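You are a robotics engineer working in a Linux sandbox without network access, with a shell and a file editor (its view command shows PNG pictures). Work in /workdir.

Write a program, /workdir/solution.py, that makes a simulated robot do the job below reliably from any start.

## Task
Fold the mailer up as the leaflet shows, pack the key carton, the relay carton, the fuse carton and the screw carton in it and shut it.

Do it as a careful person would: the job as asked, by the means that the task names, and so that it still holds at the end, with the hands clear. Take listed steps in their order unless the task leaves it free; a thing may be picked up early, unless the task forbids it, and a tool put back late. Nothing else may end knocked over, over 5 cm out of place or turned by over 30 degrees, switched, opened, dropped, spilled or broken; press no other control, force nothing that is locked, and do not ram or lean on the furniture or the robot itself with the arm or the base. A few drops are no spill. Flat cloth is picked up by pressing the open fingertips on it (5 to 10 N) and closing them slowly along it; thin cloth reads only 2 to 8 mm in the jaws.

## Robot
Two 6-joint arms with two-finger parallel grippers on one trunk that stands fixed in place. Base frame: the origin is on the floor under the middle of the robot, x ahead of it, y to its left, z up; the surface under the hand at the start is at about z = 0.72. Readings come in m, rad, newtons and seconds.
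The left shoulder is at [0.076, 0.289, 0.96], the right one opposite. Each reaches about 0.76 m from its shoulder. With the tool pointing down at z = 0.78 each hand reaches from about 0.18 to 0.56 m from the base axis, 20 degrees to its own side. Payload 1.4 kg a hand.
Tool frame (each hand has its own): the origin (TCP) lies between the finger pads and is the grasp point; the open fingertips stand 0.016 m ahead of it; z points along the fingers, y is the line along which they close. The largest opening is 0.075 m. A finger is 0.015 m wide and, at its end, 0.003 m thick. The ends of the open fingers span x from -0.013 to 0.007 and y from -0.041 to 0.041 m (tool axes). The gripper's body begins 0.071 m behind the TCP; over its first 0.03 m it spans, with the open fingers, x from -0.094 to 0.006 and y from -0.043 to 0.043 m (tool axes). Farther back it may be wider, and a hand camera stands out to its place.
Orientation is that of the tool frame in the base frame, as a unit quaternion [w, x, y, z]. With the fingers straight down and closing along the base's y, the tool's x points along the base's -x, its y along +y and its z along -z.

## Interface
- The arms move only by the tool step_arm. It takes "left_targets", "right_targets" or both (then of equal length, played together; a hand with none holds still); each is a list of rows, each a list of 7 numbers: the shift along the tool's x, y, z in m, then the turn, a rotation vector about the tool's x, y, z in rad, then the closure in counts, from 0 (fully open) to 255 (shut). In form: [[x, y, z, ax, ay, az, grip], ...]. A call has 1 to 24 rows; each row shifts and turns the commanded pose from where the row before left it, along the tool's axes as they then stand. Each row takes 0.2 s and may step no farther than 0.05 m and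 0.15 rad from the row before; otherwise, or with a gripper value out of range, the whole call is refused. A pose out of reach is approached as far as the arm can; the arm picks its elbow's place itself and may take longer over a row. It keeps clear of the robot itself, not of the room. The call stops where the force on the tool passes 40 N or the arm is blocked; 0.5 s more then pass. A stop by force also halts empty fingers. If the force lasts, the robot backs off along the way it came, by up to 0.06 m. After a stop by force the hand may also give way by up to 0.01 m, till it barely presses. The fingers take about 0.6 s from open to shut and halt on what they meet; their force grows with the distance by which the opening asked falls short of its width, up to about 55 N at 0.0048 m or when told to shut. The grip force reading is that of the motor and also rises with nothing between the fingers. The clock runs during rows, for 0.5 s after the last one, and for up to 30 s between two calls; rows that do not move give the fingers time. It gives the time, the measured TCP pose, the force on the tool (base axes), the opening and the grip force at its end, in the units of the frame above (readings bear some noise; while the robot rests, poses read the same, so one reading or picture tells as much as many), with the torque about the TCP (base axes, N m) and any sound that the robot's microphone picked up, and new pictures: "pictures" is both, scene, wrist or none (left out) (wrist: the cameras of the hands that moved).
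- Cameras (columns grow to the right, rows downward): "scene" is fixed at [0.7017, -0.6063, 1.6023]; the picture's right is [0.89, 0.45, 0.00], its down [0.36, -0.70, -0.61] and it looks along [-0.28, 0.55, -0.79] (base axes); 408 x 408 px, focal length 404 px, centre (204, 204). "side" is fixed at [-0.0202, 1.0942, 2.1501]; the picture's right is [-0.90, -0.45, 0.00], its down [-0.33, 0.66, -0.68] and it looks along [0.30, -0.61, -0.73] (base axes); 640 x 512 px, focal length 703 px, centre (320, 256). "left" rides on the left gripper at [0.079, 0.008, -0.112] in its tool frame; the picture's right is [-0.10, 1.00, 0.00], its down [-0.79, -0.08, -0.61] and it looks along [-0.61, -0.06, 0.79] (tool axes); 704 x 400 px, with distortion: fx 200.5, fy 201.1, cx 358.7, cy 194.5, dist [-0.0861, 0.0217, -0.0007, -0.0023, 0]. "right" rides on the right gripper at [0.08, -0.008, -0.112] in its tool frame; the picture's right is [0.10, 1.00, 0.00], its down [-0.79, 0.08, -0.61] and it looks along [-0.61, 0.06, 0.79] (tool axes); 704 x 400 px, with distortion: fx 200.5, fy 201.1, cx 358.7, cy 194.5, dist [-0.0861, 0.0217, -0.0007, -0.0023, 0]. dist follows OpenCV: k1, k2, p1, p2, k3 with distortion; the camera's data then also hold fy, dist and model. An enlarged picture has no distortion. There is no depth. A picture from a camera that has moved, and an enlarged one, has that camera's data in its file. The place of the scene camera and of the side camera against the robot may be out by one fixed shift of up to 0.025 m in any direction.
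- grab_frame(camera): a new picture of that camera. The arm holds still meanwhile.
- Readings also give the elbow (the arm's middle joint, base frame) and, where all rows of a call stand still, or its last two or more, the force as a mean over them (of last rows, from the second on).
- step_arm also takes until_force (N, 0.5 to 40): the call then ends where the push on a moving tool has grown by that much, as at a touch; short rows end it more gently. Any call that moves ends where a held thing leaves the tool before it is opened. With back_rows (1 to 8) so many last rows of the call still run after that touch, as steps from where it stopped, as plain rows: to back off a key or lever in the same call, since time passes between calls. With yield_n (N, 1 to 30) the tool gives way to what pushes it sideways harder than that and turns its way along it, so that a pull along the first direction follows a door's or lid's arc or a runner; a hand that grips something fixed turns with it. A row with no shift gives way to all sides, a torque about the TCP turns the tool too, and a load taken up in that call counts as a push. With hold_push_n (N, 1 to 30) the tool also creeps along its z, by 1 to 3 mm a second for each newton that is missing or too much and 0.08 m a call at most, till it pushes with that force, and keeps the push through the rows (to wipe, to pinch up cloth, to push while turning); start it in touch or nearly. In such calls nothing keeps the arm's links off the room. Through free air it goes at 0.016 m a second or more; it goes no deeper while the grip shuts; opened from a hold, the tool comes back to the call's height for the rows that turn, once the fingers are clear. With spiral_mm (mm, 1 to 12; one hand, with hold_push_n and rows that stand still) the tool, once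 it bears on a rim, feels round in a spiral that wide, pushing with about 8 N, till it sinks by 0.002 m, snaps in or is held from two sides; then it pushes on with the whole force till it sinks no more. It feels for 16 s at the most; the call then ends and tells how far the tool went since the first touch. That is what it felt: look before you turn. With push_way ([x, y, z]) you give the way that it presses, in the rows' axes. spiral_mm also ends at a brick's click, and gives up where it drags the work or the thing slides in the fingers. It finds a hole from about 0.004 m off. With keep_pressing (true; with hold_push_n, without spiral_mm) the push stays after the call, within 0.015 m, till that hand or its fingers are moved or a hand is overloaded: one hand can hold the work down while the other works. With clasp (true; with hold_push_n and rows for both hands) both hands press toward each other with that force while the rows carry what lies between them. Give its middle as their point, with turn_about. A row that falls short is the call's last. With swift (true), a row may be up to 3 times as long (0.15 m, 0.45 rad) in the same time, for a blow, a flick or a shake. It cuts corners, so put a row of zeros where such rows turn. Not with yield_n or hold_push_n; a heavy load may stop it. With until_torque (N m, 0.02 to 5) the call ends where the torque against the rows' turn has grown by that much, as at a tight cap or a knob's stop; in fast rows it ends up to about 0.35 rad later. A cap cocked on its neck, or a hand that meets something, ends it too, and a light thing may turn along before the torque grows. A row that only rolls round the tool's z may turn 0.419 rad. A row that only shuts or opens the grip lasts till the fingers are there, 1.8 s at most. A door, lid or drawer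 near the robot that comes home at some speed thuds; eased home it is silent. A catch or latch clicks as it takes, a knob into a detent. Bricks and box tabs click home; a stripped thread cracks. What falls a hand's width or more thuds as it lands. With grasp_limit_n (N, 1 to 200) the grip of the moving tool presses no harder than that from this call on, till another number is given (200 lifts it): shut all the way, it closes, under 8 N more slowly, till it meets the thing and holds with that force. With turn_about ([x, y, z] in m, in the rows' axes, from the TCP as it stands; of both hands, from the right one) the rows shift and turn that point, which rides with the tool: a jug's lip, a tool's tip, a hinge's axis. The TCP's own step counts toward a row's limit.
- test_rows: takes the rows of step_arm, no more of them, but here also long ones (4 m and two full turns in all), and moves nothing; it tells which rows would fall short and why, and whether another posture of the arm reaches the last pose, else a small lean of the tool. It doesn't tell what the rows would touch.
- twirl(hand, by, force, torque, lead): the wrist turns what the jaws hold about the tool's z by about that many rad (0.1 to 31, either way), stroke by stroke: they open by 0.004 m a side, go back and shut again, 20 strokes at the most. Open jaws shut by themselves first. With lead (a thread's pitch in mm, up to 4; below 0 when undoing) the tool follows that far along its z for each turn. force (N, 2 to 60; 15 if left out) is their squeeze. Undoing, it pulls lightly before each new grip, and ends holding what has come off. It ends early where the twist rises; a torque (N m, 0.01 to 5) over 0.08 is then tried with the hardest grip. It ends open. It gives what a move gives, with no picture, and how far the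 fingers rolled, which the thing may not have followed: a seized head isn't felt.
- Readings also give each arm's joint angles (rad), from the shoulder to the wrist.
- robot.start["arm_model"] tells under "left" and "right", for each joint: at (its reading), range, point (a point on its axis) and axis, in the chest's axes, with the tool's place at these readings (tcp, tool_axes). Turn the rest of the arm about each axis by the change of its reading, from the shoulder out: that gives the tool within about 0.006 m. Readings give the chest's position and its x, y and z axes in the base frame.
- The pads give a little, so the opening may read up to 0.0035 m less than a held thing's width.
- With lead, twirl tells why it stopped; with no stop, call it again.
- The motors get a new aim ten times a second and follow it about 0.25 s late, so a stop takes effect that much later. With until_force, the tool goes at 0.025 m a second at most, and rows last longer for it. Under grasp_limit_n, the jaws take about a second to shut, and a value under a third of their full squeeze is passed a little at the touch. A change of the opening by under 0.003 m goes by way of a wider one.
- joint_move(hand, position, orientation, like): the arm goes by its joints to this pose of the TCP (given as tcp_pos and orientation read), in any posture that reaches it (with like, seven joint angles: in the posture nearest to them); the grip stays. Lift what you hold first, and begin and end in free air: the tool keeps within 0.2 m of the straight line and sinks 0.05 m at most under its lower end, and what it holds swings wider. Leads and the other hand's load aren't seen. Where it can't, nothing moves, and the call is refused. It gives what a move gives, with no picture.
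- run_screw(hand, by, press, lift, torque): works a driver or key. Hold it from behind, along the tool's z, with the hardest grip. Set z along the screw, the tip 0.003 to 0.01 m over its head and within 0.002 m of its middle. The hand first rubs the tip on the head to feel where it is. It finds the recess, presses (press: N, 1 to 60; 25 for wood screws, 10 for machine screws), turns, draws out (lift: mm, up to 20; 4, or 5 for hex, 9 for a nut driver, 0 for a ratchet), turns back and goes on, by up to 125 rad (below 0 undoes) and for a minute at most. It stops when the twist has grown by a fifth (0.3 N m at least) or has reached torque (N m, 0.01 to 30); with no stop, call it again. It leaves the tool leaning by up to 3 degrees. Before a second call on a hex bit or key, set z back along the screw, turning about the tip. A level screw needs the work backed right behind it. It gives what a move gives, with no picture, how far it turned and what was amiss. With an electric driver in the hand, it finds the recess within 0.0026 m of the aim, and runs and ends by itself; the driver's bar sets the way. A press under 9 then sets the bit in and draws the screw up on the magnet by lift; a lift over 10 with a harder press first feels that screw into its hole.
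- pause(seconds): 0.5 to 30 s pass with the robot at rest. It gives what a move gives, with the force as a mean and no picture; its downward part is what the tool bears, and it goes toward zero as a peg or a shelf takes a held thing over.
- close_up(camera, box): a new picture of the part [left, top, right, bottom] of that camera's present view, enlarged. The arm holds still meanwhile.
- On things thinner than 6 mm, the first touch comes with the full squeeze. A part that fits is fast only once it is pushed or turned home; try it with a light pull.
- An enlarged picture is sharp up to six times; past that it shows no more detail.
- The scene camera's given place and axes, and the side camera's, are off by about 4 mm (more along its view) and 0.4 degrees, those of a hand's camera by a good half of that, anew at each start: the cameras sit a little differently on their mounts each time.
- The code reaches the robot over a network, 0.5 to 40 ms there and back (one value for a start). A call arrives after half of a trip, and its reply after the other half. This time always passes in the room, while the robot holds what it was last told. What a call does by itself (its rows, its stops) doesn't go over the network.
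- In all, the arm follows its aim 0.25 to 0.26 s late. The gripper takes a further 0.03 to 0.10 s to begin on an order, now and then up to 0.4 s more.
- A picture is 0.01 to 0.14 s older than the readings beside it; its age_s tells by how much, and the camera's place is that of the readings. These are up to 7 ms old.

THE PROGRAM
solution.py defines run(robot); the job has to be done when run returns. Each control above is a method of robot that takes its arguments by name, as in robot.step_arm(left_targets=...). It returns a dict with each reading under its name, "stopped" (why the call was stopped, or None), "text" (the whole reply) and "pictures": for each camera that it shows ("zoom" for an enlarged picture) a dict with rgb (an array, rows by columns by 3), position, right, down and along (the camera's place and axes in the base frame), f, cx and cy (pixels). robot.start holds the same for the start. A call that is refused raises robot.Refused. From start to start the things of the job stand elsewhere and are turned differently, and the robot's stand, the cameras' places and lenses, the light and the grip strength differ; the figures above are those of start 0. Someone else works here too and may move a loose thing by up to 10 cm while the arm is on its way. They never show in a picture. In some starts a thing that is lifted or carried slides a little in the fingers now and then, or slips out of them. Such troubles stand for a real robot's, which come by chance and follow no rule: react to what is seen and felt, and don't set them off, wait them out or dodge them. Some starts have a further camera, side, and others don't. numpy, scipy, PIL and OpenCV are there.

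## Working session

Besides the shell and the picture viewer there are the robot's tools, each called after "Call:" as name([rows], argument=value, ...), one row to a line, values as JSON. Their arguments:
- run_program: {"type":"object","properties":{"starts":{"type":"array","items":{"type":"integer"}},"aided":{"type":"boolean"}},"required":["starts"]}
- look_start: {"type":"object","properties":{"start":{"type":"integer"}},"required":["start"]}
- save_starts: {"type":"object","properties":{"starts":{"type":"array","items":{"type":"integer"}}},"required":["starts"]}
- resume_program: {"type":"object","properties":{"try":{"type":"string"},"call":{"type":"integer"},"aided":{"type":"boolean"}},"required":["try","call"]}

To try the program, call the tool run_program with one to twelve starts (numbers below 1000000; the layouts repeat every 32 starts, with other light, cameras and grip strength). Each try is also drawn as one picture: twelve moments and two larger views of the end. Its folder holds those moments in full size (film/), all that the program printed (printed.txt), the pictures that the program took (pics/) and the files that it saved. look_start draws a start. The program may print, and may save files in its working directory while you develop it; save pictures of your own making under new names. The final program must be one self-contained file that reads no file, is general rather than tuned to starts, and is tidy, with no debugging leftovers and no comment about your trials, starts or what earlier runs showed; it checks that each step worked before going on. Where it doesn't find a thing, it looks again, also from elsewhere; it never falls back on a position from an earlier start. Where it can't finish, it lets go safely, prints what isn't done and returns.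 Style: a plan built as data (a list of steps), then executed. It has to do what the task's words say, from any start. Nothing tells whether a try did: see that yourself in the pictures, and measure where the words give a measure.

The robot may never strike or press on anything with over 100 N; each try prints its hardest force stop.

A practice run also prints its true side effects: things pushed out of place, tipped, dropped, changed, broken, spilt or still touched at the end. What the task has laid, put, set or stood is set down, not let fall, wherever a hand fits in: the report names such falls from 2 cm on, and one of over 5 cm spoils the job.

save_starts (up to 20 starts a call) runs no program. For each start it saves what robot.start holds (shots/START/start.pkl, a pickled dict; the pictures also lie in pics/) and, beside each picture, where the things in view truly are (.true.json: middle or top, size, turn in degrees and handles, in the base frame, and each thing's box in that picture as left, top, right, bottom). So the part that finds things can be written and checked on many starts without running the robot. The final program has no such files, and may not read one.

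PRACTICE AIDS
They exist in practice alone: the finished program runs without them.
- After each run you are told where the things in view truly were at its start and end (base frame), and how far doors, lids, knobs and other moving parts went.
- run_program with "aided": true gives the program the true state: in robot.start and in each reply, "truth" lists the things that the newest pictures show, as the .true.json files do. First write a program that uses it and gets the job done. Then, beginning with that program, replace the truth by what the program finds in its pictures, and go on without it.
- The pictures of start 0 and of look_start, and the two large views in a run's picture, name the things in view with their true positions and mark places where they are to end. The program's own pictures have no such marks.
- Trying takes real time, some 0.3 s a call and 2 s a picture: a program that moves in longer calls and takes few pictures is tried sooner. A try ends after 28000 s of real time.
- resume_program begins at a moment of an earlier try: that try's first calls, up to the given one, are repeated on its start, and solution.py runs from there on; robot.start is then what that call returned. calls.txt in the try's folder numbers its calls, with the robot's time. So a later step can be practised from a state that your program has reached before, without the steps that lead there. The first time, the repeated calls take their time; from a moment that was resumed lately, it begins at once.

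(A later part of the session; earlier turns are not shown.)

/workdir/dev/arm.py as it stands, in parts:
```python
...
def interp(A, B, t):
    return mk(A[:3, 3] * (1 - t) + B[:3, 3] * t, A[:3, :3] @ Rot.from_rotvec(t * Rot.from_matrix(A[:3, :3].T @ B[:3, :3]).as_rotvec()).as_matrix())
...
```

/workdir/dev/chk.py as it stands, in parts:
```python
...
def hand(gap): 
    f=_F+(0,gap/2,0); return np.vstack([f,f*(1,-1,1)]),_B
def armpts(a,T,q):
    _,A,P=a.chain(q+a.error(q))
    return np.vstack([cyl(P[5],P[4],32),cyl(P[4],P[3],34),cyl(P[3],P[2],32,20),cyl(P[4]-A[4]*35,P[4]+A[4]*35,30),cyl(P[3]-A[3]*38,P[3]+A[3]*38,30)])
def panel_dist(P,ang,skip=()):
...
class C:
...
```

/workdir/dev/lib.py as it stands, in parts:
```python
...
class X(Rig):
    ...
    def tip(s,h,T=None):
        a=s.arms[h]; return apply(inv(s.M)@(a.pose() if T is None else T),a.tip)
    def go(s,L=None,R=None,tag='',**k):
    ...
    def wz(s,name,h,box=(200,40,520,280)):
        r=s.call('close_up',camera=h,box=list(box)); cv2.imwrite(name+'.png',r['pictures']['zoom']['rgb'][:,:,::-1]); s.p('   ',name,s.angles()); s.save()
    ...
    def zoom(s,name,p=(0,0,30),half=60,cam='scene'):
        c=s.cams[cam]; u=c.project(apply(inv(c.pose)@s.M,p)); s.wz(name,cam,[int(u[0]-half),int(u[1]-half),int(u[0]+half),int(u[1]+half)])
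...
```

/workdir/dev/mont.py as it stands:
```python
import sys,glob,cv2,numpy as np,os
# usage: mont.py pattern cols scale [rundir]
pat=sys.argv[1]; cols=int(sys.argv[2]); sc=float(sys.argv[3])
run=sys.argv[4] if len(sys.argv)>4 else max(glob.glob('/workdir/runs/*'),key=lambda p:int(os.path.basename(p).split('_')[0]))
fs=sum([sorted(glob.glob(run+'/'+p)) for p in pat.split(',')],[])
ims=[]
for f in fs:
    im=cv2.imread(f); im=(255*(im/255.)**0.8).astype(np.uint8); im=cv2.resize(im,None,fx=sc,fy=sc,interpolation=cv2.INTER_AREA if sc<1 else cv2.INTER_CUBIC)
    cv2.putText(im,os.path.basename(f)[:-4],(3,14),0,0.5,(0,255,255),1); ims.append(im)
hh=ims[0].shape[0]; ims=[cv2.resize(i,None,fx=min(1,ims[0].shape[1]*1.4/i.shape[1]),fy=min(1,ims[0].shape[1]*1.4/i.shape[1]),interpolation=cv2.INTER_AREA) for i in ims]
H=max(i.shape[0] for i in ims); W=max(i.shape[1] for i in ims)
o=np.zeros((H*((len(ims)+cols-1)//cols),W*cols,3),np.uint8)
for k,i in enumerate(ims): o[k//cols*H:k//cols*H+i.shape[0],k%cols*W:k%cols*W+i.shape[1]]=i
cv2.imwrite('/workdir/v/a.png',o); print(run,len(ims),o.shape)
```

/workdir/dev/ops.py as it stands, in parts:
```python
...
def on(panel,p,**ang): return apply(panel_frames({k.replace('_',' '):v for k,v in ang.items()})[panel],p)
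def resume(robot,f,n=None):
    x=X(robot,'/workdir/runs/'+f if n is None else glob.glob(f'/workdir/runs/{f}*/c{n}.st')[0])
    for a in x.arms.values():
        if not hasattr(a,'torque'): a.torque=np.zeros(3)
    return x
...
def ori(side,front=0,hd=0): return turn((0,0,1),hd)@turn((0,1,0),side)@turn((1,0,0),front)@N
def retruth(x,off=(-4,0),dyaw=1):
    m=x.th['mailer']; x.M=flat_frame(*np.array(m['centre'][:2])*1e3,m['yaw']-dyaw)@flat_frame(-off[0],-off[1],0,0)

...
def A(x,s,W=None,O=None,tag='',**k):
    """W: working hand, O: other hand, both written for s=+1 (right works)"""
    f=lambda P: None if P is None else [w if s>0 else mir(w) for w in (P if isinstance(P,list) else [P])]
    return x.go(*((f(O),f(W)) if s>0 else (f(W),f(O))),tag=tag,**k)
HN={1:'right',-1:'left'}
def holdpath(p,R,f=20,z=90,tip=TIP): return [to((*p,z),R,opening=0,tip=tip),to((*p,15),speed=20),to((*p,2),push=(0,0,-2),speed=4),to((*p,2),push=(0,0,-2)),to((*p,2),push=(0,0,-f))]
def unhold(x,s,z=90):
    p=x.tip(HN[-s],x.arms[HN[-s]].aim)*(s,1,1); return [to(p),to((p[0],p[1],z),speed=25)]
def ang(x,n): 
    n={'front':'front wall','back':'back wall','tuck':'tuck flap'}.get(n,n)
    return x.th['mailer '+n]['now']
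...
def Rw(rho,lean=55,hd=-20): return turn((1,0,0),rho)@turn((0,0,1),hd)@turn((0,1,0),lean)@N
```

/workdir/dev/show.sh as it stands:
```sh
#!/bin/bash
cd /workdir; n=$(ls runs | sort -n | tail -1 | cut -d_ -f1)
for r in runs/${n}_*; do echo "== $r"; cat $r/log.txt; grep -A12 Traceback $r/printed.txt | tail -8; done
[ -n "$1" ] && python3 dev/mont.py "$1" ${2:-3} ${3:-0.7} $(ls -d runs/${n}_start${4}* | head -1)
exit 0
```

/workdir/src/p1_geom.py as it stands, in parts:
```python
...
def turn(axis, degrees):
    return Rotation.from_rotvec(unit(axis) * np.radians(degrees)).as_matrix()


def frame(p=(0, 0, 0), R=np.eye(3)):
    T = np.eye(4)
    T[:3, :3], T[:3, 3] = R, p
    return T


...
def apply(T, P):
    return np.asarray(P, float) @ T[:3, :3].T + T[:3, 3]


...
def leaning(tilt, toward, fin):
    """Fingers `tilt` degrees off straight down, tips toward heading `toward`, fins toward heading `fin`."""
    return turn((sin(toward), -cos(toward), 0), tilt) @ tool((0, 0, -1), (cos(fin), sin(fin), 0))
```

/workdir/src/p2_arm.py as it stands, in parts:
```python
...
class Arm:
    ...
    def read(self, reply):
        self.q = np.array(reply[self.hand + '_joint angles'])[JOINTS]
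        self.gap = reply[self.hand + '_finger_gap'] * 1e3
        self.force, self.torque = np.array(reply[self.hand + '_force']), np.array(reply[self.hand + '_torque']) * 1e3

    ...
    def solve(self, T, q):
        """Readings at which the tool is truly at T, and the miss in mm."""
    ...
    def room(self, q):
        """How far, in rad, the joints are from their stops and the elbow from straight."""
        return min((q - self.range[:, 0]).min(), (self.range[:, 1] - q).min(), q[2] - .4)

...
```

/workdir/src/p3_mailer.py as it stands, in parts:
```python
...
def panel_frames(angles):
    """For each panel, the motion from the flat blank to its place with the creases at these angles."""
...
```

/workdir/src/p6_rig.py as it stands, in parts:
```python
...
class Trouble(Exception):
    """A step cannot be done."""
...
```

Call:
resume_program(try="029_start28", call=96, aided=true)

```text
start 28: the program ran to its end; ended at 198 s after 17 calls; force stops 0; side effects: kit box left inner is still touched; picture: runs/030_start28/film.png
truly, at the start (base frame, m): mailer middle [0.373, -0.12, 0.721], turned -91.0 degrees; key carton middle [0.305, 0.154, 0.728], turned -101.0 degrees; mailer inside top [0.377, -0.12, 0.723], turned -91.0 degrees; relay carton middle [0.5, 0.094, 0.73], turned -6.0 degrees; fuse carton middle [0.466, -0.332, 0.728], turned -17.0 degrees; screw carton middle [0.334, -0.416, 0.728], turned -169.0 degrees; mailer left front ear middle [0.283, 0.009, 0.721], turned to -0.0 degrees (shut 90.0, open 0.0); mailer left outer wall middle [0.375, 0.015, 0.721], turned to 0.0 degrees (shut 90.0, open 0.0); mailer left wall top middle [0.376, 0.05, 0.721], turned to 0.0 degrees (shut 90.0, open 0.0); mailer right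 front ear middle [0.28, -0.246, 0.721], turned to -0.0 degrees (shut 90.0, open 0.0); mailer front wall middle [0.28, -0.119, 0.721], turned to 0.0 degrees (shut 90.0, open 0.0); mailer right outer wall middle [0.371, -0.255, 0.721], turned to 0.0 degrees (shut 90.0, open 0.0); mailer left inner wall middle [0.376, 0.084, 0.721], turned to 0.0 degrees (shut 90.0, open 0.0); mailer right wall top middle [0.371, -0.29, 0.721], turned to 0.0 degrees (shut 90.0, open 0.0); mailer right inner wall middle [0.37, -0.324, 0.721], turned to 0.0 degrees (shut 90.0, open 0.0); mailer right back ear middle [0.463, -0.249, 0.721], turned to 0.0 degrees (shut 90.0, open 0.0)
truly, at the end (base frame, m): mailer middle [0.304, -0.085, 0.721], turned -116.0 degrees; key carton middle [0.307, 0.161, 0.728], turned -101.0 degrees; mailer inside top [0.307, -0.087, 0.723], turned -116.0 degrees; relay carton middle [0.5, 0.094, 0.73], turned -6.0 degrees; fuse carton middle [0.466, -0.332, 0.728], turned -17.0 degrees; screw carton middle [0.334, -0.416, 0.728], turned -169.0 degrees; mailer left wall top middle [0.378, 0.067, 0.721], turned to -0.1 degrees (shut 90.0, open 0.0); mailer left inner wall middle [0.393, 0.098, 0.721], turned to 0.1 degrees (shut 90.0, open 0.0); mailer left outer wall middle [0.363, 0.036, 0.721], turned to -0.0 degrees (shut 90.0, open 0.0); mailer left front ear middle [0.292, 0.062, 0.749], turned to -11.8 degrees (shut 90.0, open 0.0); mailer left back ear middle [0.431, -0.006, 0.746], turned to -0.3 degrees (shut 90.0, open 0.0); mailer right lid wing middle [0.392, -0.256, 0.796], turned to 15.4 degrees (shut 90.0, open 0.0); mailer tuck flap middle [0.519, -0.19, 0.815], turned to 0.2 degrees (shut 90.0, open 0.0); mailer lid middle [0.443, -0.153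, 0.79], turned to -38.2 degrees (shut 90.0, open 0.0); mailer left lid wing middle [0.495, -0.05, 0.79], turned to 0.0 degrees (shut 90.0, open 0.0); mailer front wall middle [0.241, -0.055, 0.751], turned to 73.6 degrees (shut 90.0, open 0.0)
truly, parts that move: mailer left front ear turns from 90 (shut) to 0 (open) degrees: -0 at the start, -12.2 to -0 on the way, -11.8 at the end; mailer left outer wall turns from 90 (shut) to 0 (open) degrees: 0 at the start, -0.8 to 0.1 on the way, -0 at the end; mailer left wall top turns from 90 (shut) to 0 (open) degrees: 0 at the start, -0.6 to 0 on the way, -0.1 at the end; mailer right front ear turns from 90 (shut) to 0 (open) degrees: -0 at the start, -0 to -0 on the way, -0 at the end; mailer front wall turns from 90 (shut) to 0 (open) degrees: 0 at the start, 0 to 79.7 on the way, 73.6 at the end; mailer right outer wall turns from 90 (shut) to 0 (open) degrees: 0 at the start, 0 to 0.1 on the way, 0.1 at the end; mailer left inner wall turns from 90 (shut) to 0 (open) degrees: 0 at the start, 0 to 0.8 on the way, 0.1 at the end; mailer right wall top turns from 90 (shut) to 0 (open) degrees: 0 at the start, 0 to 0 on the way, 0 at the end
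```

```bash
cd /workdir; dev/show.sh 'z*.png' 4 0.7
```

```text
== runs/030_start28
#97 90 R[103,66,123] e[6,2,-7] F[0,3,-2] 
    z0 B=84 F=80 lfe=-12 lid=7 rlw=24 M[-3,0,1],1,0
#99 back R[101,171,73] e[4,2,1] F[0,-2,1] 
    z1 B=38 F=80 lfe=-12 lid=1 rlw=17 M[-3,0,1],1,0
#102 rehold L[-192,1,2] e[-2,1,0] F[0,0,24] 
#103 120 R[95,53,134] e[11,53,20] F[2,6,7] gap20.8 
    z2 B=89 lbe=-1 lfe=-12 liw=1 low=-1 lid=-12 rlw=26 M[-6,-20,2],-4,0
#105 140 R[97,11,90] e[0,0,0] F[3,2,0] STOP row 5 (right hand): the held thing left the tool; the commanded pose is now the
    z3 B=100 lbe=-1 lfe=-12 lid=-60 rbe=-1 rlw=27 M[-18,-51,1],-15,0
#107 148 R[85,-56,72] e[1,-10,0] F[1,3,5] 
    z4 B=102 lbe=-1 lfe=-12 lid=-68 rbe=-1 rlw=22 M[-35,-77,2],-25,0
#109 back R[92,122,100] e[-1,-10,-9] F[0,-1,0] 
    z5 B=60 lfe=-12 lid=-36 rlw=15 M[-35,-74,2],-24,0
#111 out R[201,121,100] e[1,-11,-9] F[0,-1,0] 
    z6 F=74 lfe=-12 lid=-38 rlw=15 M[-35,-74,1],-24,0
    z7 F=74 lfe=-12 lid=-38 rlw=15 M[-35,-74,1],-24,0
runs/030_start28 8 (572, 1600, 3)
```

View /workdir/v/a.png

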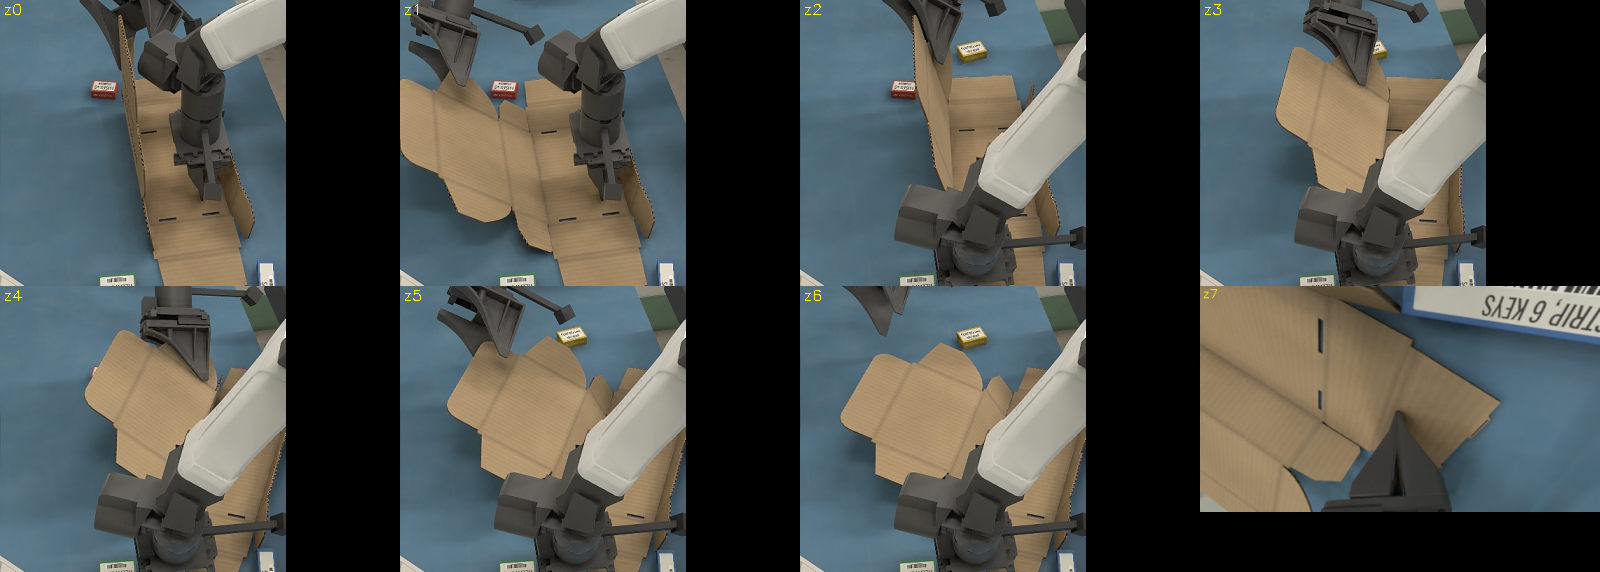

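```bash
cd /workdir; python3 - <<'EOF'
s=open('dev/ops.py').read()
s=s.replace("""    return x.go(*((f(O),f(W)) if s>0 else (f(W),f(O))),tag=tag,**k)""","""    if not x.go(*((f(O),f(W)) if s>0 else (f(W),f(O))),tag=tag,**k):
        x.zoom('zz',(0,30,40),80); raise Trouble('stopped')""")
open('dev/ops.py','w').write(s)
EOF
cat > solution.py <<'EOF'
import sys; sys.path.insert(0,'/workdir/dev')
from ops import *
def run(robot):
    x=resume(robot,'030',100); s=1
    A(x,s,to(on('back',(170,190,-8),back=35)),unhold(x,s,110)+[to((-170,0,110),ori(-30))]+holdpath((-170,0),ori(-30),25),tag='rehold',wait=2)
    def c(th,f=2,X=70,off=4):
        return to(on('back',(X,185,-off),back=th),Rw(np.interp(th,(40,140),(21,5)),np.interp(th,(40,140),(59,50)),np.interp(th,(40,90),(-12,0))),push=(0,-f*sin(th),f*cos(th)),opening=0,tip=(3,0,16))
    A(x,s,[c(38,0,170,25),c(38,0,170,25),c(38,0,170,25)],tag='close')
    A(x,s,[c(38,0,70,25)],speed=8,tag='behind'); x.zoom('z1',(0,60,60),80)
    A(x,s,[c(a,a/60) for a in(45,60,75,90)],speed=12,tag='90'); x.zoom('z2',(0,60,60),80)
    A(x,s,[c(a,2) for a in(105,120,135)],speed=12,tag='135'); x.zoom('z3',(0,60,60),80)
    A(x,s,[c(146,3)],speed=8,tag='146'); x.zoom('z4',(0,60,60),80)
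    A(x,s,[c(a,0) for a in(130,115,100,85,70)]+[c(62,0,70,15)],speed=25,tag='back'); x.zoom('z5',(0,60,60),80)
    A(x,s,c(62,0,190,15),tag='out'); x.zoom('z6',(0,60,60),80); x.wz('z7','left')
EOF
```

```text
(no output)
```

Call:
resume_program(try="030_start28", call=100, aided=true)

```text
start 28: the program ran to its end; ended at 202 s after 16 calls; force stops 0; side effects: kit box left inner is still touched; picture: runs/031_start28/film.png
truly, at the start (base frame, m): mailer middle [0.373, -0.12, 0.721], turned -91.0 degrees; key carton middle [0.305, 0.154, 0.728], turned -101.0 degrees; mailer inside top [0.377, -0.12, 0.723], turned -91.0 degrees; relay carton middle [0.5, 0.094, 0.73], turned -6.0 degrees; fuse carton middle [0.466, -0.332, 0.728], turned -17.0 degrees; screw carton middle [0.334, -0.416, 0.728], turned -169.0 degrees; mailer left front ear middle [0.283, 0.009, 0.721], turned to -0.0 degrees (shut 90.0, open 0.0); mailer left outer wall middle [0.375, 0.015, 0.721], turned to 0.0 degrees (shut 90.0, open 0.0); mailer left wall top middle [0.376, 0.05, 0.721], turned to 0.0 degrees (shut 90.0, open 0.0); mailer right front ear middle [0.28, -0.246, 0.721], turned to -0.0 degrees (shut 90.0, open 0.0); mailer front wall middle [0.28, -0.119, 0.721], turned to 0.0 degrees (shut 90.0, open 0.0); mailer right outer wall middle [0.371, -0.255, 0.721], turned to 0.0 degrees (shut 90.0, open 0.0); mailer left inner wall middle [0.376, 0.084, 0.721], turned to 0.0 degrees (shut 90.0, open 0.0); mailer right wall top middle [0.371, -0.29, 0.721], turned to 0.0 degrees (shut 90.0, open 0.0); mailer right inner wall middle [0.37, -0.324, 0.721], turned to 0.0 degrees (shut 90.0, open 0.0); mailer right back ear middle [0.463, -0.249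, 0.721], turned to 0.0 degrees (shut 90.0, open 0.0)
truly, at the end (base frame, m): mailer middle [0.377, -0.12, 0.722], turned -91.0 degrees; key carton middle [0.305, 0.154, 0.728], turned -101.0 degrees; mailer inside top [0.381, -0.12, 0.723], turned -91.0 degrees; relay carton middle [0.5, 0.094, 0.73], turned -6.0 degrees; fuse carton middle [0.466, -0.332, 0.728], turned -17.0 degrees; screw carton middle [0.334, -0.416, 0.728], turned -169.0 degrees; mailer left wall top middle [0.379, 0.05, 0.721], turned to -1.0 degrees (shut 90.0, open 0.0); mailer left inner wall middle [0.38, 0.084, 0.721], turned to 1.4 degrees (shut 90.0, open 0.0); mailer left outer wall middle [0.379, 0.015, 0.722], turned to -0.3 degrees (shut 90.0, open 0.0); mailer left front ear middle [0.306, 0.008, 0.75], turned to -12.2 degrees (shut 90.0, open 0.0); mailer left back ear middle [0.467, 0.006, 0.736], turned to -1.3 degrees (shut 90.0, open 0.0); mailer right lid wing middle [0.542, -0.237, 0.787], turned to 15.0 degrees (shut 90.0, open 0.0); mailer right back ear middle [0.463, -0.248, 0.736], turned to 0.0 degrees (shut 90.0, open 0.0); mailer right inner wall middle [0.374, -0.324, 0.722], turned to -0.7 degrees (shut 90.0, open 0.0); mailer right wall top middle [0.374, -0.29, 0.722], turned to -0.8 degrees (shut 90.0, open 0.0); mailer right outer wall middle [0.375, -0.255, 0.722], turned to 0.8 degrees (shut 90.0, open 0.0)
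truly, parts that move: mailer left front ear turns from 90 (shut) to 0 (open) degrees: -0 at the start, -12.2 to -0 on the way, -12.2 at the end; mailer left outer wall turns from 90 (shut) to 0 (open) degrees: 0 at the start, -0.4 to 4 on the way, -0.3 at the end; mailer left wall top turns from 90 (shut) to 0 (open) degrees: 0 at the start, -1 to 1.1 on the way, -1 at the end; mailer right front ear turns from 90 (shut) to 0 (open) degrees: -0 at the start, -12.2 to -0 on the way, -12.2 at the end; mailer front wall turns from 90 (shut) to 0 (open) degrees: 0 at the start, 0 to 79.6 on the way, 79.4 at the end; mailer right outer wall turns from 90 (shut) to 0 (open) degrees: 0 at the start, -0.8 to 0.8 on the way, 0.8 at the end; mailer left inner wall turns from 90 (shut) to 0 (open) degrees: 0 at the start, 0 to 1.7 on the way, 1.4 at the end; mailer right wall top turns from 90 (shut) to 0 (open) degrees: 0 at the start, -0.8 to 0 on the way, -0.8 at the end
```

```bash
cd /workdir; dev/show.sh 'z*.png' 4 0.7
```

```text
== runs/031_start28
#102 rehold L[-173,0,1] e[-3,0,-1] F[-1,-1,29] R[173,172,67] e[3,0,0] F[-1,-1,1] 
#103 close R[170,174,55] e[0,-1,-1] F[-1,-2,1] 
#104 behind R[73,175,53] e[3,0,-4] F[2,2,-1] 
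    z1 B=34 lbe=1 lfe=-12 liw=2 low=4 lwt=1 rlw=19 M[-4,0,16],1,7
#106 90 R[69,58,123] e[-1,-9,-2] F[1,1,0] 
    z2 B=29 lbe=-1 lfe=-12 liw=2 lwt=-1 rlw=15 row=1 M[-3,0,2],1,0
#108 135 R[71,-33,89] e[1,-11,-4] F[1,0,-1] 
    z3 F=79 lbe=-1 lfe=-12 liw=1 lwt=-1 rfe=-12 row=1 rwt=-1 M[-3,0,2],1,0
#110 146 R[73,-52,68] e[3,-14,-7] F[0,0,1] 
    z4 F=79 lbe=-1 lfe=-12 liw=1 lwt=-1 rfe=-12 riw=-1 row=1 rwt=-1 M[-3,0,2],1,0
#112 back R[71,134,102] e[1,0,-1] F[0,-2,0] 
    z5 B=29 lbe=-1 lfe=-12 liw=1 lwt=-1 rlw=15 M[-3,0,2],1,0
#114 out R[191,133,102] e[1,-1,0] F[-1,-2,1] 
    z6 lbe=-1 lfe=-12 liw=1 lwt=-1 riw=-1 rlw=15 row=1 rwt=-1 M[-3,0,2],1,0
    z7 lbe=-1 lfe=-12 liw=1 lwt=-1 riw=-1 rlw=15 row=1 rwt=-1 M[-3,0,2],1,0
runs/031_start28 7 (572, 1600, 3)
```

View /workdir/v/a.png

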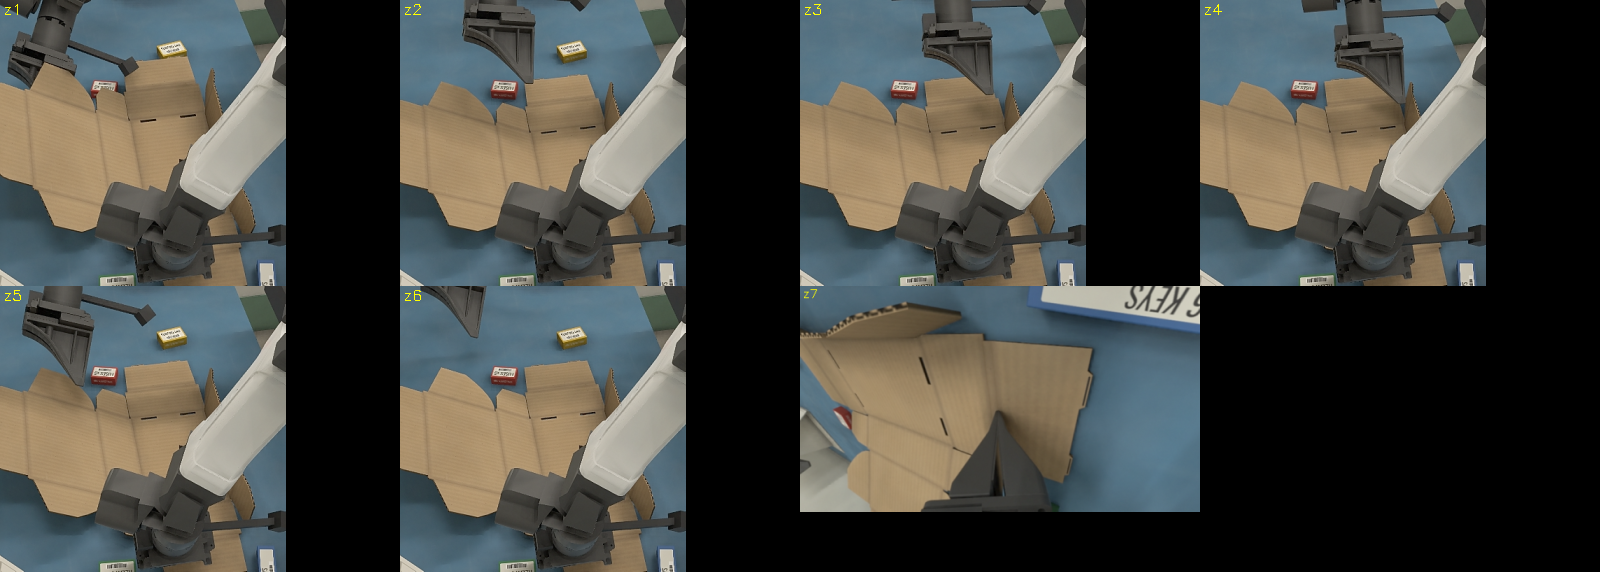

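```bash
cd /workdir; cat > dev/t9.py <<'EOF'
from chk import *
from ops import *
import itertools
c=C(373,-120,-91); a=c.arms['left']; f,b=hand(0); res=[]
for X_,Y_,side,front,hd in itertools.product((-88,),(-40,-25),(30,45,55),(-10,10,25),(-90,-60,-30,0)):
    Rm=turn((0,1,0),-side)@turn((1,0,0),front)@turn((0,0,1),hd)@N
    T=frame((X_,Y_,2.8),Rm)@frame(-TIP); q,miss=a.solve(c.M@T,a.at)
    if miss>1 or a.room(q)<.15: continue
    F=apply(T,f); P=np.vstack([F[np.linalg.norm(F-(X_,Y_,2.8),axis=1)>14][::2],apply(T,b)[::2],apply(inv(c.M),armpts(a,None,q))[::2]])
    if P[:,2].min()<7: continue
    keep=('front','left front ear'); d=panel_dist(P,{'front':80,'left front ear':-6},[n for n in NAMES if n not in keep]); df=min(v.min() for v in d.values())
    if df<2: continue
    keep=('back','lid','tuck','left back ear','left wing')
    for th in range(90,150,4):
        d={n:v.min() for n,v in panel_dist(P,{'back':th},[n for n in NAMES if n not in keep]).items()}
        if min(d.values())<4: break
    res.append((th,X_,Y_,side,front,hd,round(df),min(d,key=d.get),round(P[:,2].min())))
for r in sorted(res)[::-1][:14]: print(r)
EOF
cd dev; python3 t9.py
```

```text
(110, -88, -40, 30, 10, -90, 5, 'tuck', 9)
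(106, -88, -25, 30, 25, 0, 10, 'left wing', 8)
(106, -88, -40, 45, 10, -60, 3, 'left wing', 8)
(106, -88, -40, 30, 10, -60, 8, 'lid', 11)
(102, -88, -25, 30, 25, -30, 4, 'left wing', 9)
(102, -88, -40, 30, 10, 0, 14, 'left wing', 9)
(98, -88, -25, 45, 10, -60, 4, 'left wing', 8)
(98, -88, -25, 30, 10, -60, 9, 'lid', 11)
(98, -88, -40, 30, 10, -30, 12, 'left wing', 10)
(94, -88, -25, 30, 10, 0, 28, 'left wing', 9)
(90, -88, -25, 45, -10, -90, 28, 'left wing', 8)
(90, -88, -25, 30, 10, -30, 18, 'left wing', 10)
(90, -88, -25, 30, -10, -30, 31, 'lid', 9)
(90, -88, -25, 30, -10, -60, 30, 'lid', 10)
```

```bash
cd /workdir; cat >> dev/ops.py <<'EOF'
I=np.interp
def pic(x,s,name,box=(200,40,520,280)): x.wz(name,HN[s],box)
def back_ear(x,s,w0,tag='b'):
    def ear(e,f=1.5,r=38,h=33):
        T=panel_frames({'back':w0+15*cos(e)*(e>=0)*(f>0)*(1 if e<90 else 1.4),'right back ear':e})['right back ear']
        p=apply(T,(100+r,61.5+h,-4)); p[2]=max(p[2],12)
        return to(p,ori(I(e,(30,90,155),(50,40,0)),I(e,(30,90,155),(0,25,35))),push=T[:3,2]*f,tip=TIP,opening=0)
    p=ear(-20,0)['p']
    A(x,s,[to((180,p[1]-10,70),ori(50,5),tip=TIP,opening=0),to((175,p[1],p[2]),speed=15),to(p,speed=5)],tag='pre'); pic(x,s,tag+'0')
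    A(x,s,[ear(e) for e in(0,25,50,70,90,110,130,150,165)],speed=8,tag='165'); pic(x,s,tag+'1')
    A(x,s,[ear(e,0) for e in(130,105,80,60)]+[to((140,20,100))],speed=15,tag='back'); pic(x,s,tag+'2')
def front_ear(x,s,w0,tag='f'):
    def ear(e,f=1.5,off=5):
        T=panel_frames({'front':w0+12*cos(e)*(f>0),'right front ear':e})['right front ear']
        return to(apply(T,(136,-61.5-36,-off)),leaning(0,0,np.clip(e,35,100)),push=T[:3,2]*f,tip=TIP,opening=0)
    p=ear(0,0,35)['p']
    A(x,s,[to((p[0],p[1],100),leaning(0,0,35),tip=TIP,opening=0),to(p,speed=15)],tag='pre'); pic(x,s,tag+'0')
    A(x,s,[ear(e) for e in(0,25,50,70,90,110,130,150,165)],speed=8,tag='165'); pic(x,s,tag+'1')
    A(x,s,[ear(e,0) for e in(130,105,80,60)]+[to((135,-20,100))],speed=15,tag='back'); pic(x,s,tag+'2')
EOF
cat > solution.py <<'EOF'
import sys; sys.path.insert(0,'/workdir/dev')
from ops import *
def run(robot):
    x=resume(robot,'030',98); s=1
    def b(th,f=1.5,X=97): return to(on('back',(X,190,-2),back=th),Rw(th*.55,55+th/10,min(0,-20+th/5)),push=(0,-f*sin(th),f*cos(th)))
    A(x,s,[b(a) for a in(100,110)],speed=12,tag='110'); x.zoom('z0',(0,60,60),80)
    A(x,s,[b(a,0) for a in(90,75,60,45,38)],speed=25,tag='back')
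    A(x,s,to(on('back',(190,190,-8),back=38)),tag='out'); x.zoom('z1',(0,60,60),80)
    back_ear(x,s,ang(x,'back'),'z2')
    front_ear(x,s,76,'z3')
    s=-1
    x.go(L=[to(x.tip('left',x.arms['left'].aim)),to((-70,-25,110)),to((-150,0,120),ori(-20))],tag='off')
    A(x,s,O=[to((-60,-10,110))]+holdpath((-35,-5),ori(-15,10),z=110),tag='hold'); x.zoom('z4',(0,60,60),80)
    back_ear(x,s,ang(x,'back')+6,'z5')
    front_ear(x,s,72,'z6'); x.zoom('z7',(0,60,60),80)
EOF
```

```text
(no output)
```

Call:
resume_program(try="030_start28", call=98, aided=true)

```text
start 28: the program crashed; ended at 200 s after 15 calls; force stops 0; side effects: kit box is still touched; kit box right front ear is still touched; picture: runs/032_start28/film.png
truly, at the start (base frame, m): mailer middle [0.373, -0.12, 0.721], turned -91.0 degrees; key carton middle [0.305, 0.154, 0.728], turned -101.0 degrees; mailer inside top [0.377, -0.12, 0.723], turned -91.0 degrees; relay carton middle [0.5, 0.094, 0.73], turned -6.0 degrees; fuse carton middle [0.466, -0.332, 0.728], turned -17.0 degrees; screw carton middle [0.334, -0.416, 0.728], turned -169.0 degrees; mailer left front ear middle [0.283, 0.009, 0.721], turned to -0.0 degrees (shut 90.0, open 0.0); mailer left outer wall middle [0.375, 0.015, 0.721], turned to 0.0 degrees (shut 90.0, open 0.0); mailer left wall top middle [0.376, 0.05, 0.721], turned to 0.0 degrees (shut 90.0, open 0.0); mailer right front ear middle [0.28, -0.246, 0.721], turned to -0.0 degrees (shut 90.0, open 0.0); mailer front wall middle [0.28, -0.119, 0.721], turned to 0.0 degrees (shut 90.0, open 0.0); mailer right outer wall middle [0.371, -0.255, 0.721], turned to 0.0 degrees (shut 90.0, open 0.0); mailer left inner wall middle [0.376, 0.084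, 0.721], turned to 0.0 degrees (shut 90.0, open 0.0); mailer right wall top middle [0.371, -0.29, 0.721], turned to 0.0 degrees (shut 90.0, open 0.0); mailer right inner wall middle [0.37, -0.324, 0.721], turned to 0.0 degrees (shut 90.0, open 0.0); mailer right back ear middle [0.463, -0.249, 0.721], turned to 0.0 degrees (shut 90.0, open 0.0)
truly, at the end (base frame, m): mailer middle [0.374, -0.121, 0.721], turned -92.0 degrees; key carton middle [0.305, 0.154, 0.728], turned -101.0 degrees; mailer inside top [0.378, -0.121, 0.723], turned -92.0 degrees; relay carton middle [0.5, 0.094, 0.73], turned -6.0 degrees; fuse carton middle [0.466, -0.332, 0.728], turned -17.0 degrees; screw carton middle [0.334, -0.416, 0.728], turned -169.0 degrees; mailer right front ear middle [0.321, -0.202, 0.757], turned to 127.2 degrees (shut 90.0, open 0.0); mailer left outer wall middle [0.38, 0.014, 0.722], turned to 0.1 degrees (shut 90.0, open 0.0); mailer left front ear middle [0.303, 0.009, 0.748], turned to -12.2 degrees (shut 90.0, open 0.0); mailer front wall middle [0.303, -0.118, 0.751], turned to 71.1 degrees (shut 90.0, open 0.0); mailer right outer wall middle [0.369, -0.256, 0.722], turned to 0.1 degrees (shut 90.0, open 0.0); mailer left wall top middle [0.381, 0.049, 0.722], turned to -0.1 degrees (shut 90.0, open 0.0); mailer right wall top middle [0.368, -0.29, 0.722], turned to -0.1 degrees (shut 90.0, open 0.0); mailer right back ear middle [0.445, -0.224, 0.76], turned to 87.6 degrees (shut 90.0, open 0.0); mailer left back ear middle [0.467, 0.003, 0.736], turned to 0.0 degrees (shut 90.0, open 0.0); mailer back wall middle [0.463, -0.124, 0.737], turned to 29.6 degrees (shut 90.0, open 0.0)
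truly, parts that move: mailer left front ear turns from 90 (shut) to 0 (open) degrees: -0 at the start, -12.2 to -0 on the way, -12.2 at the end; mailer left outer wall turns from 90 (shut) to 0 (open) degrees: 0 at the start, 0 to 0.1 on the way, 0.1 at the end; mailer left wall top turns from 90 (shut) to 0 (open) degrees: 0 at the start, -0.1 to 0 on the way, -0.1 at the end; mailer right front ear turns from 90 (shut) to 0 (open) degrees: -0 at the start, -12.2 to 127.2 on the way, 127.2 at the end; mailer front wall turns from 90 (shut) to 0 (open) degrees: 0 at the start, 0 to 79.6 on the way, 71.1 at the end; mailer right outer wall turns from 90 (shut) to 0 (open) degrees: 0 at the start, 0 to 0.1 on the way, 0.1 at the end; mailer left inner wall turns from 90 (shut) to 0 (open) degrees: 0 at the start, 0 to 0 on the way, -0 at the end; mailer right wall top turns from 90 (shut) to 0 (open) degrees: 0 at the start, -0.1 to 0 on the way, -0.1 at the end
Traceback (most recent call last):
  File "solution.py", line 10, in run
    front_ear(x,s,76,'z3')
    ~~~~~~~~~^^^^^^^^^^^^^
  File "/workdir/dev/ops.py", line 78, in front_ear
    A(x,s,[ear(e) for e in(0,25,50,70,90,110,130,150,165)],speed=8,tag='165'); pic(x,s,tag+'1')
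    ~^^^^^^^^^^^^^^^^^^^^^^^^^^^^^^^^^^^^^^^^^^^^^^^^^^^^^^^^^^^^^^^^^^^^^^^^
  File "/workdir/dev/ops.py", line 42, in A
    x.zoom('zz',(0,30,40),80); raise Trouble('stopped')
                               ^^^^^^^^^^^^^^^^^^^^^^^^
lib.Trouble: stopped
```

```bash
cd /workdir; dev/show.sh 'z*.png' 4 0.6
```

```text
== runs/032_start28
#99 110 R[108,39,127] e[11,18,4] F[1,5,-1] 
    z0 B=92 F=80 lfe=-12 rlw=42 tuck=-2 M[-2,-3,1],-0,0
#101 back R[99,165,78] e[2,0,0] F[-1,-3,0] 
#102 out R[192,167,73] e[2,-1,0] F[-2,-2,0] 
    z1 B=39 F=80 lfe=-12 lid=1 rlw=18 M[-2,-3,1],-0,0
#104 pre R[141,98,9] e[8,-1,-3] F[4,0,0] 
    z20 F=80 lfe=-12 rlw=18 M[-2,-3,1],-0,0
#106 165 R[66,89,27] e[1,1,1] F[2,0,1] 
    z21 B=29 F=80 lfe=-12 rbe=171 rlw=18 M[-2,-3,1],-0,0
#108 back R[141,20,100] e[1,0,0] F[0,2,0] 
    z22 F=80 lfe=-12 rbe=88 rfe=-12 M[-2,-3,1],-0,0
#110 pre R[136,-108,28] e[0,-2,0] F[-1,0,-1] 
    z30 B=30 F=80 lfe=-12 rfe=-12 M[-2,-3,1],-0,0
#112 165 R[81,-50,48] e[0,0,0] F[1,2,-2]  | right hand out of reach, approached as far as the arm can: row 21 (row 21: the arm would meet the other arm; short by 0.005 m and 0.0 rad)
    zz B=30 F=71 lfe=-12 rbe=88 rfe=127 M[-2,-3,1],-0,0
  File "solution.py", line 10, in run
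    front_ear(x,s,76,'z3')
    ~~~~~~~~~^^^^^^^^^^^^^
  File "/workdir/dev/ops.py", line 78, in front_ear
    A(x,s,[ear(e) for e in(0,25,50,70,90,110,130,150,165)],speed=8,tag='165'); pic(x,s,tag+'1')
    ~^^^^^^^^^^^^^^^^^^^^^^^^^^^^^^^^^^^^^^^^^^^^^^^^^^^^^^^^^^^^^^^^^^^^^^^^
  File "/workdir/dev/ops.py", line 42, in A
    x.zoom('zz',(0,30,40),80); raise Trouble('stopped')
runs/032_start28 7 (490, 1372, 3)
```

View /workdir/v/a.png

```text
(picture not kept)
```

```bash
cd /workdir; cat > solution.py <<'EOF'
import sys; sys.path.insert(0,'/workdir/dev')
from ops import *
def run(robot):
    x=resume(robot,'032',109); s=1; retruth(x)
    A(x,s,O=unhold(x,s,40)+holdpath((-70,-10),ori(-25,5),z=40),tag='hold')
    front_ear(x,s,78,'z3')
    s=-1
    x.go(L=[to(x.tip('left',x.arms['left'].aim)),to((-70,-10,110)),to((-150,0,120),ori(-20))],tag='off')
    A(x,s,O=[to((-50,0,110))]+holdpath((-35,0),ori(-15,5),z=110),tag='hold'); x.zoom('z4',(0,60,60),80)
    back_ear(x,s,38,'z5')
    front_ear(x,s,72,'z6'); x.zoom('z7',(0,60,60),80)
EOF
```

```text
(no output)
```

Call:
resume_program(try="032_start28", call=109, aided=true)

```text
start 28: the program ran to its end; ended at 248 s after 26 calls; force stops 0; side effects: kit box is still touched; picture: runs/033_start28/film.png
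truly, at the start (base frame, m): mailer middle [0.373, -0.12, 0.721], turned -91.0 degrees; key carton middle [0.305, 0.154, 0.728], turned -101.0 degrees; mailer inside top [0.377, -0.12, 0.723], turned -91.0 degrees; relay carton middle [0.5, 0.094, 0.73], turned -6.0 degrees; fuse carton middle [0.466, -0.332, 0.728], turned -17.0 degrees; screw carton middle [0.334, -0.416, 0.728], turned -169.0 degrees; mailer left front ear middle [0.283, 0.009, 0.721], turned to -0.0 degrees (shut 90.0, open 0.0); mailer left outer wall middle [0.375, 0.015, 0.721], turned to 0.0 degrees (shut 90.0, open 0.0); mailer left wall top middle [0.376, 0.05, 0.721], turned to 0.0 degrees (shut 90.0, open 0.0); mailer right front ear middle [0.28, -0.246, 0.721], turned to -0.0 degrees (shut 90.0, open 0.0); mailer front wall middle [0.28, -0.119, 0.721], turned to 0.0 degrees (shut 90.0, open 0.0); mailer right outer wall middle [0.371, -0.255, 0.721], turned to 0.0 degrees (shut 90.0, open 0.0); mailer left inner wall middle [0.376, 0.084, 0.721], turned to 0.0 degrees (shut 90.0, open 0.0); mailer right wall top middle [0.371, -0.29, 0.721], turned to 0.0 degrees (shut 90.0, open 0.0); mailer right inner wall middle [0.37, -0.324, 0.721], turned to 0.0 degrees (shut 90.0, open 0.0); mailer right back ear middle [0.463, -0.249, 0.721], turned to 0.0 degrees (shut 90.0, open 0.0)
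truly, at the end (base frame, m): mailer middle [0.374, -0.121, 0.721], turned -92.0 degrees; key carton middle [0.305, 0.154, 0.728], turned -101.0 degrees; mailer inside top [0.378, -0.121, 0.723], turned -92.0 degrees; relay carton middle [0.5, 0.094, 0.73], turned -6.0 degrees; fuse carton middle [0.466, -0.332, 0.728], turned -17.0 degrees; screw carton middle [0.334, -0.416, 0.728], turned -169.0 degrees; mailer right front ear middle [0.32, -0.219, 0.761], turned to 88.3 degrees (shut 90.0, open 0.0); mailer front wall middle [0.299, -0.118, 0.749], turned to 63.6 degrees (shut 90.0, open 0.0); mailer left front ear middle [0.328, -0.017, 0.761], turned to 85.8 degrees (shut 90.0, open 0.0); mailer right outer wall middle [0.369, -0.256, 0.722], turned to 0.1 degrees (shut 90.0, open 0.0); mailer right back ear middle [0.445, -0.225, 0.76], turned to 87.5 degrees (shut 90.0, open 0.0); mailer back wall middle [0.464, -0.124, 0.737], turned to 28.5 degrees (shut 90.0, open 0.0); mailer left outer wall middle [0.38, 0.014, 0.722], turned to 0.1 degrees (shut 90.0, open 0.0); mailer left wall top middle [0.381, 0.049, 0.722], turned to -0.1 degrees (shut 90.0, open 0.0); mailer right wall top middle [0.368, -0.29, 0.722], turned to -0.1 degrees (shut 90.0, open 0.0); mailer left back ear middle [0.453, -0.023, 0.76], turned to 89.2 degrees (shut 90.0, open 0.0)
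truly, parts that move: mailer left front ear turns from 90 (shut) to 0 (open) degrees: -0 at the start, -12.2 to 163.1 on the way, 85.8 at the end; mailer left outer wall turns from 90 (shut) to 0 (open) degrees: 0 at the start, 0 to 0.1 on the way, 0.1 at the end; mailer left wall top turns from 90 (shut) to 0 (open) degrees: 0 at the start, -0.1 to 0 on the way, -0.1 at the end; mailer right front ear turns from 90 (shut) to 0 (open) degrees: -0 at the start, -12.2 to 168.1 on the way, 88.3 at the end; mailer front wall turns from 90 (shut) to 0 (open) degrees: 0 at the start, 0 to 79.6 on the way, 63.6 at the end; mailer right outer wall turns from 90 (shut) to 0 (open) degrees: 0 at the start, 0 to 0.1 on the way, 0.1 at the end; mailer left inner wall turns from 90 (shut) to 0 (open) degrees: 0 at the start, 0 to 0 on the way, -0 at the end; mailer right wall top turns from 90 (shut) to 0 (open) degrees: 0 at the start, -0.1 to 0 on the way, -0.1 at the end
```

```bash
cd /workdir; dev/show.sh 'z*.png' 4 0.5
```

```text
== runs/033_start28
#111 hold L[-73,-11,3] e[-3,-1,1] F[-1,-1,24] 
#112 pre R[136,-108,30] e[0,-3,1] F[0,0,0] 
    z30 B=30 F=80 lfe=-12 rfe=-12 M[-4,0,1],1,0
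#115 165 R[69,-65,42] e[2,-3,2] F[1,2,0] 
    z31 B=30 F=68 lfe=-12 rfe=168 M[-4,0,1],1,0
#117 back R[138,-19,101] e[3,1,1] F[0,-1,-1] 
    z32 F=68 lfe=-12 rbe=88 rfe=88 M[-4,0,1],1,0
#119 off L[-152,0,118] e[-2,0,-2] F[0,0,0] 
#120 hold R[37,-3,2] e[2,-3,0] F[0,2,21] 
    z4 B=30 F=68 lfe=-12 rbe=88 rfe=88 M[-4,0,1],1,0
#122 pre L[-147,102,6] e[-13,4,-6] F[-4,-1,0] 
    z50 B=30 F=68 lbe=-2 rbe=88 rfe=88 M[-4,0,1],1,0
#124 165 L[-64,90,27] e[1,2,1] F[-3,-2,1] 
    z51 B=28 F=68 lbe=172 rbe=88 rfe=88 M[-4,0,1],1,0
#126 back L[-140,20,98] e[0,0,-2] F[1,3,0] 
    z52 B=28 F=68 lbe=89 rbe=88 rfe=88 M[-4,0,1],1,0
#128 pre L[-137,-108,24] e[-1,-1,-1] F[1,-1,0] 
    z60 B=28 F=68 lfe=-12 rbe=88 rfe=88 M[-4,0,1],1,0
#131 165 L[-71,-69,39] e[-4,-3,-2] F[0,1,1] 
    z61 B=28 F=59 lbe=89 lfe=163 rbe=88 rfe=88 M[-4,0,1],1,0
#133 back L[-138,-21,97] e[-3,-1,-3] F[0,-1,-1] 
    z62 B=28 F=64 lbe=89 lfe=86 rbe=88 rfe=88 M[-4,0,1],1,0
    z7 B=28 F=64 lbe=89 lfe=86 rbe=88 rfe=88 M[-4,0,1],1,0
runs/033_start28 11 (612, 1408, 3)
```

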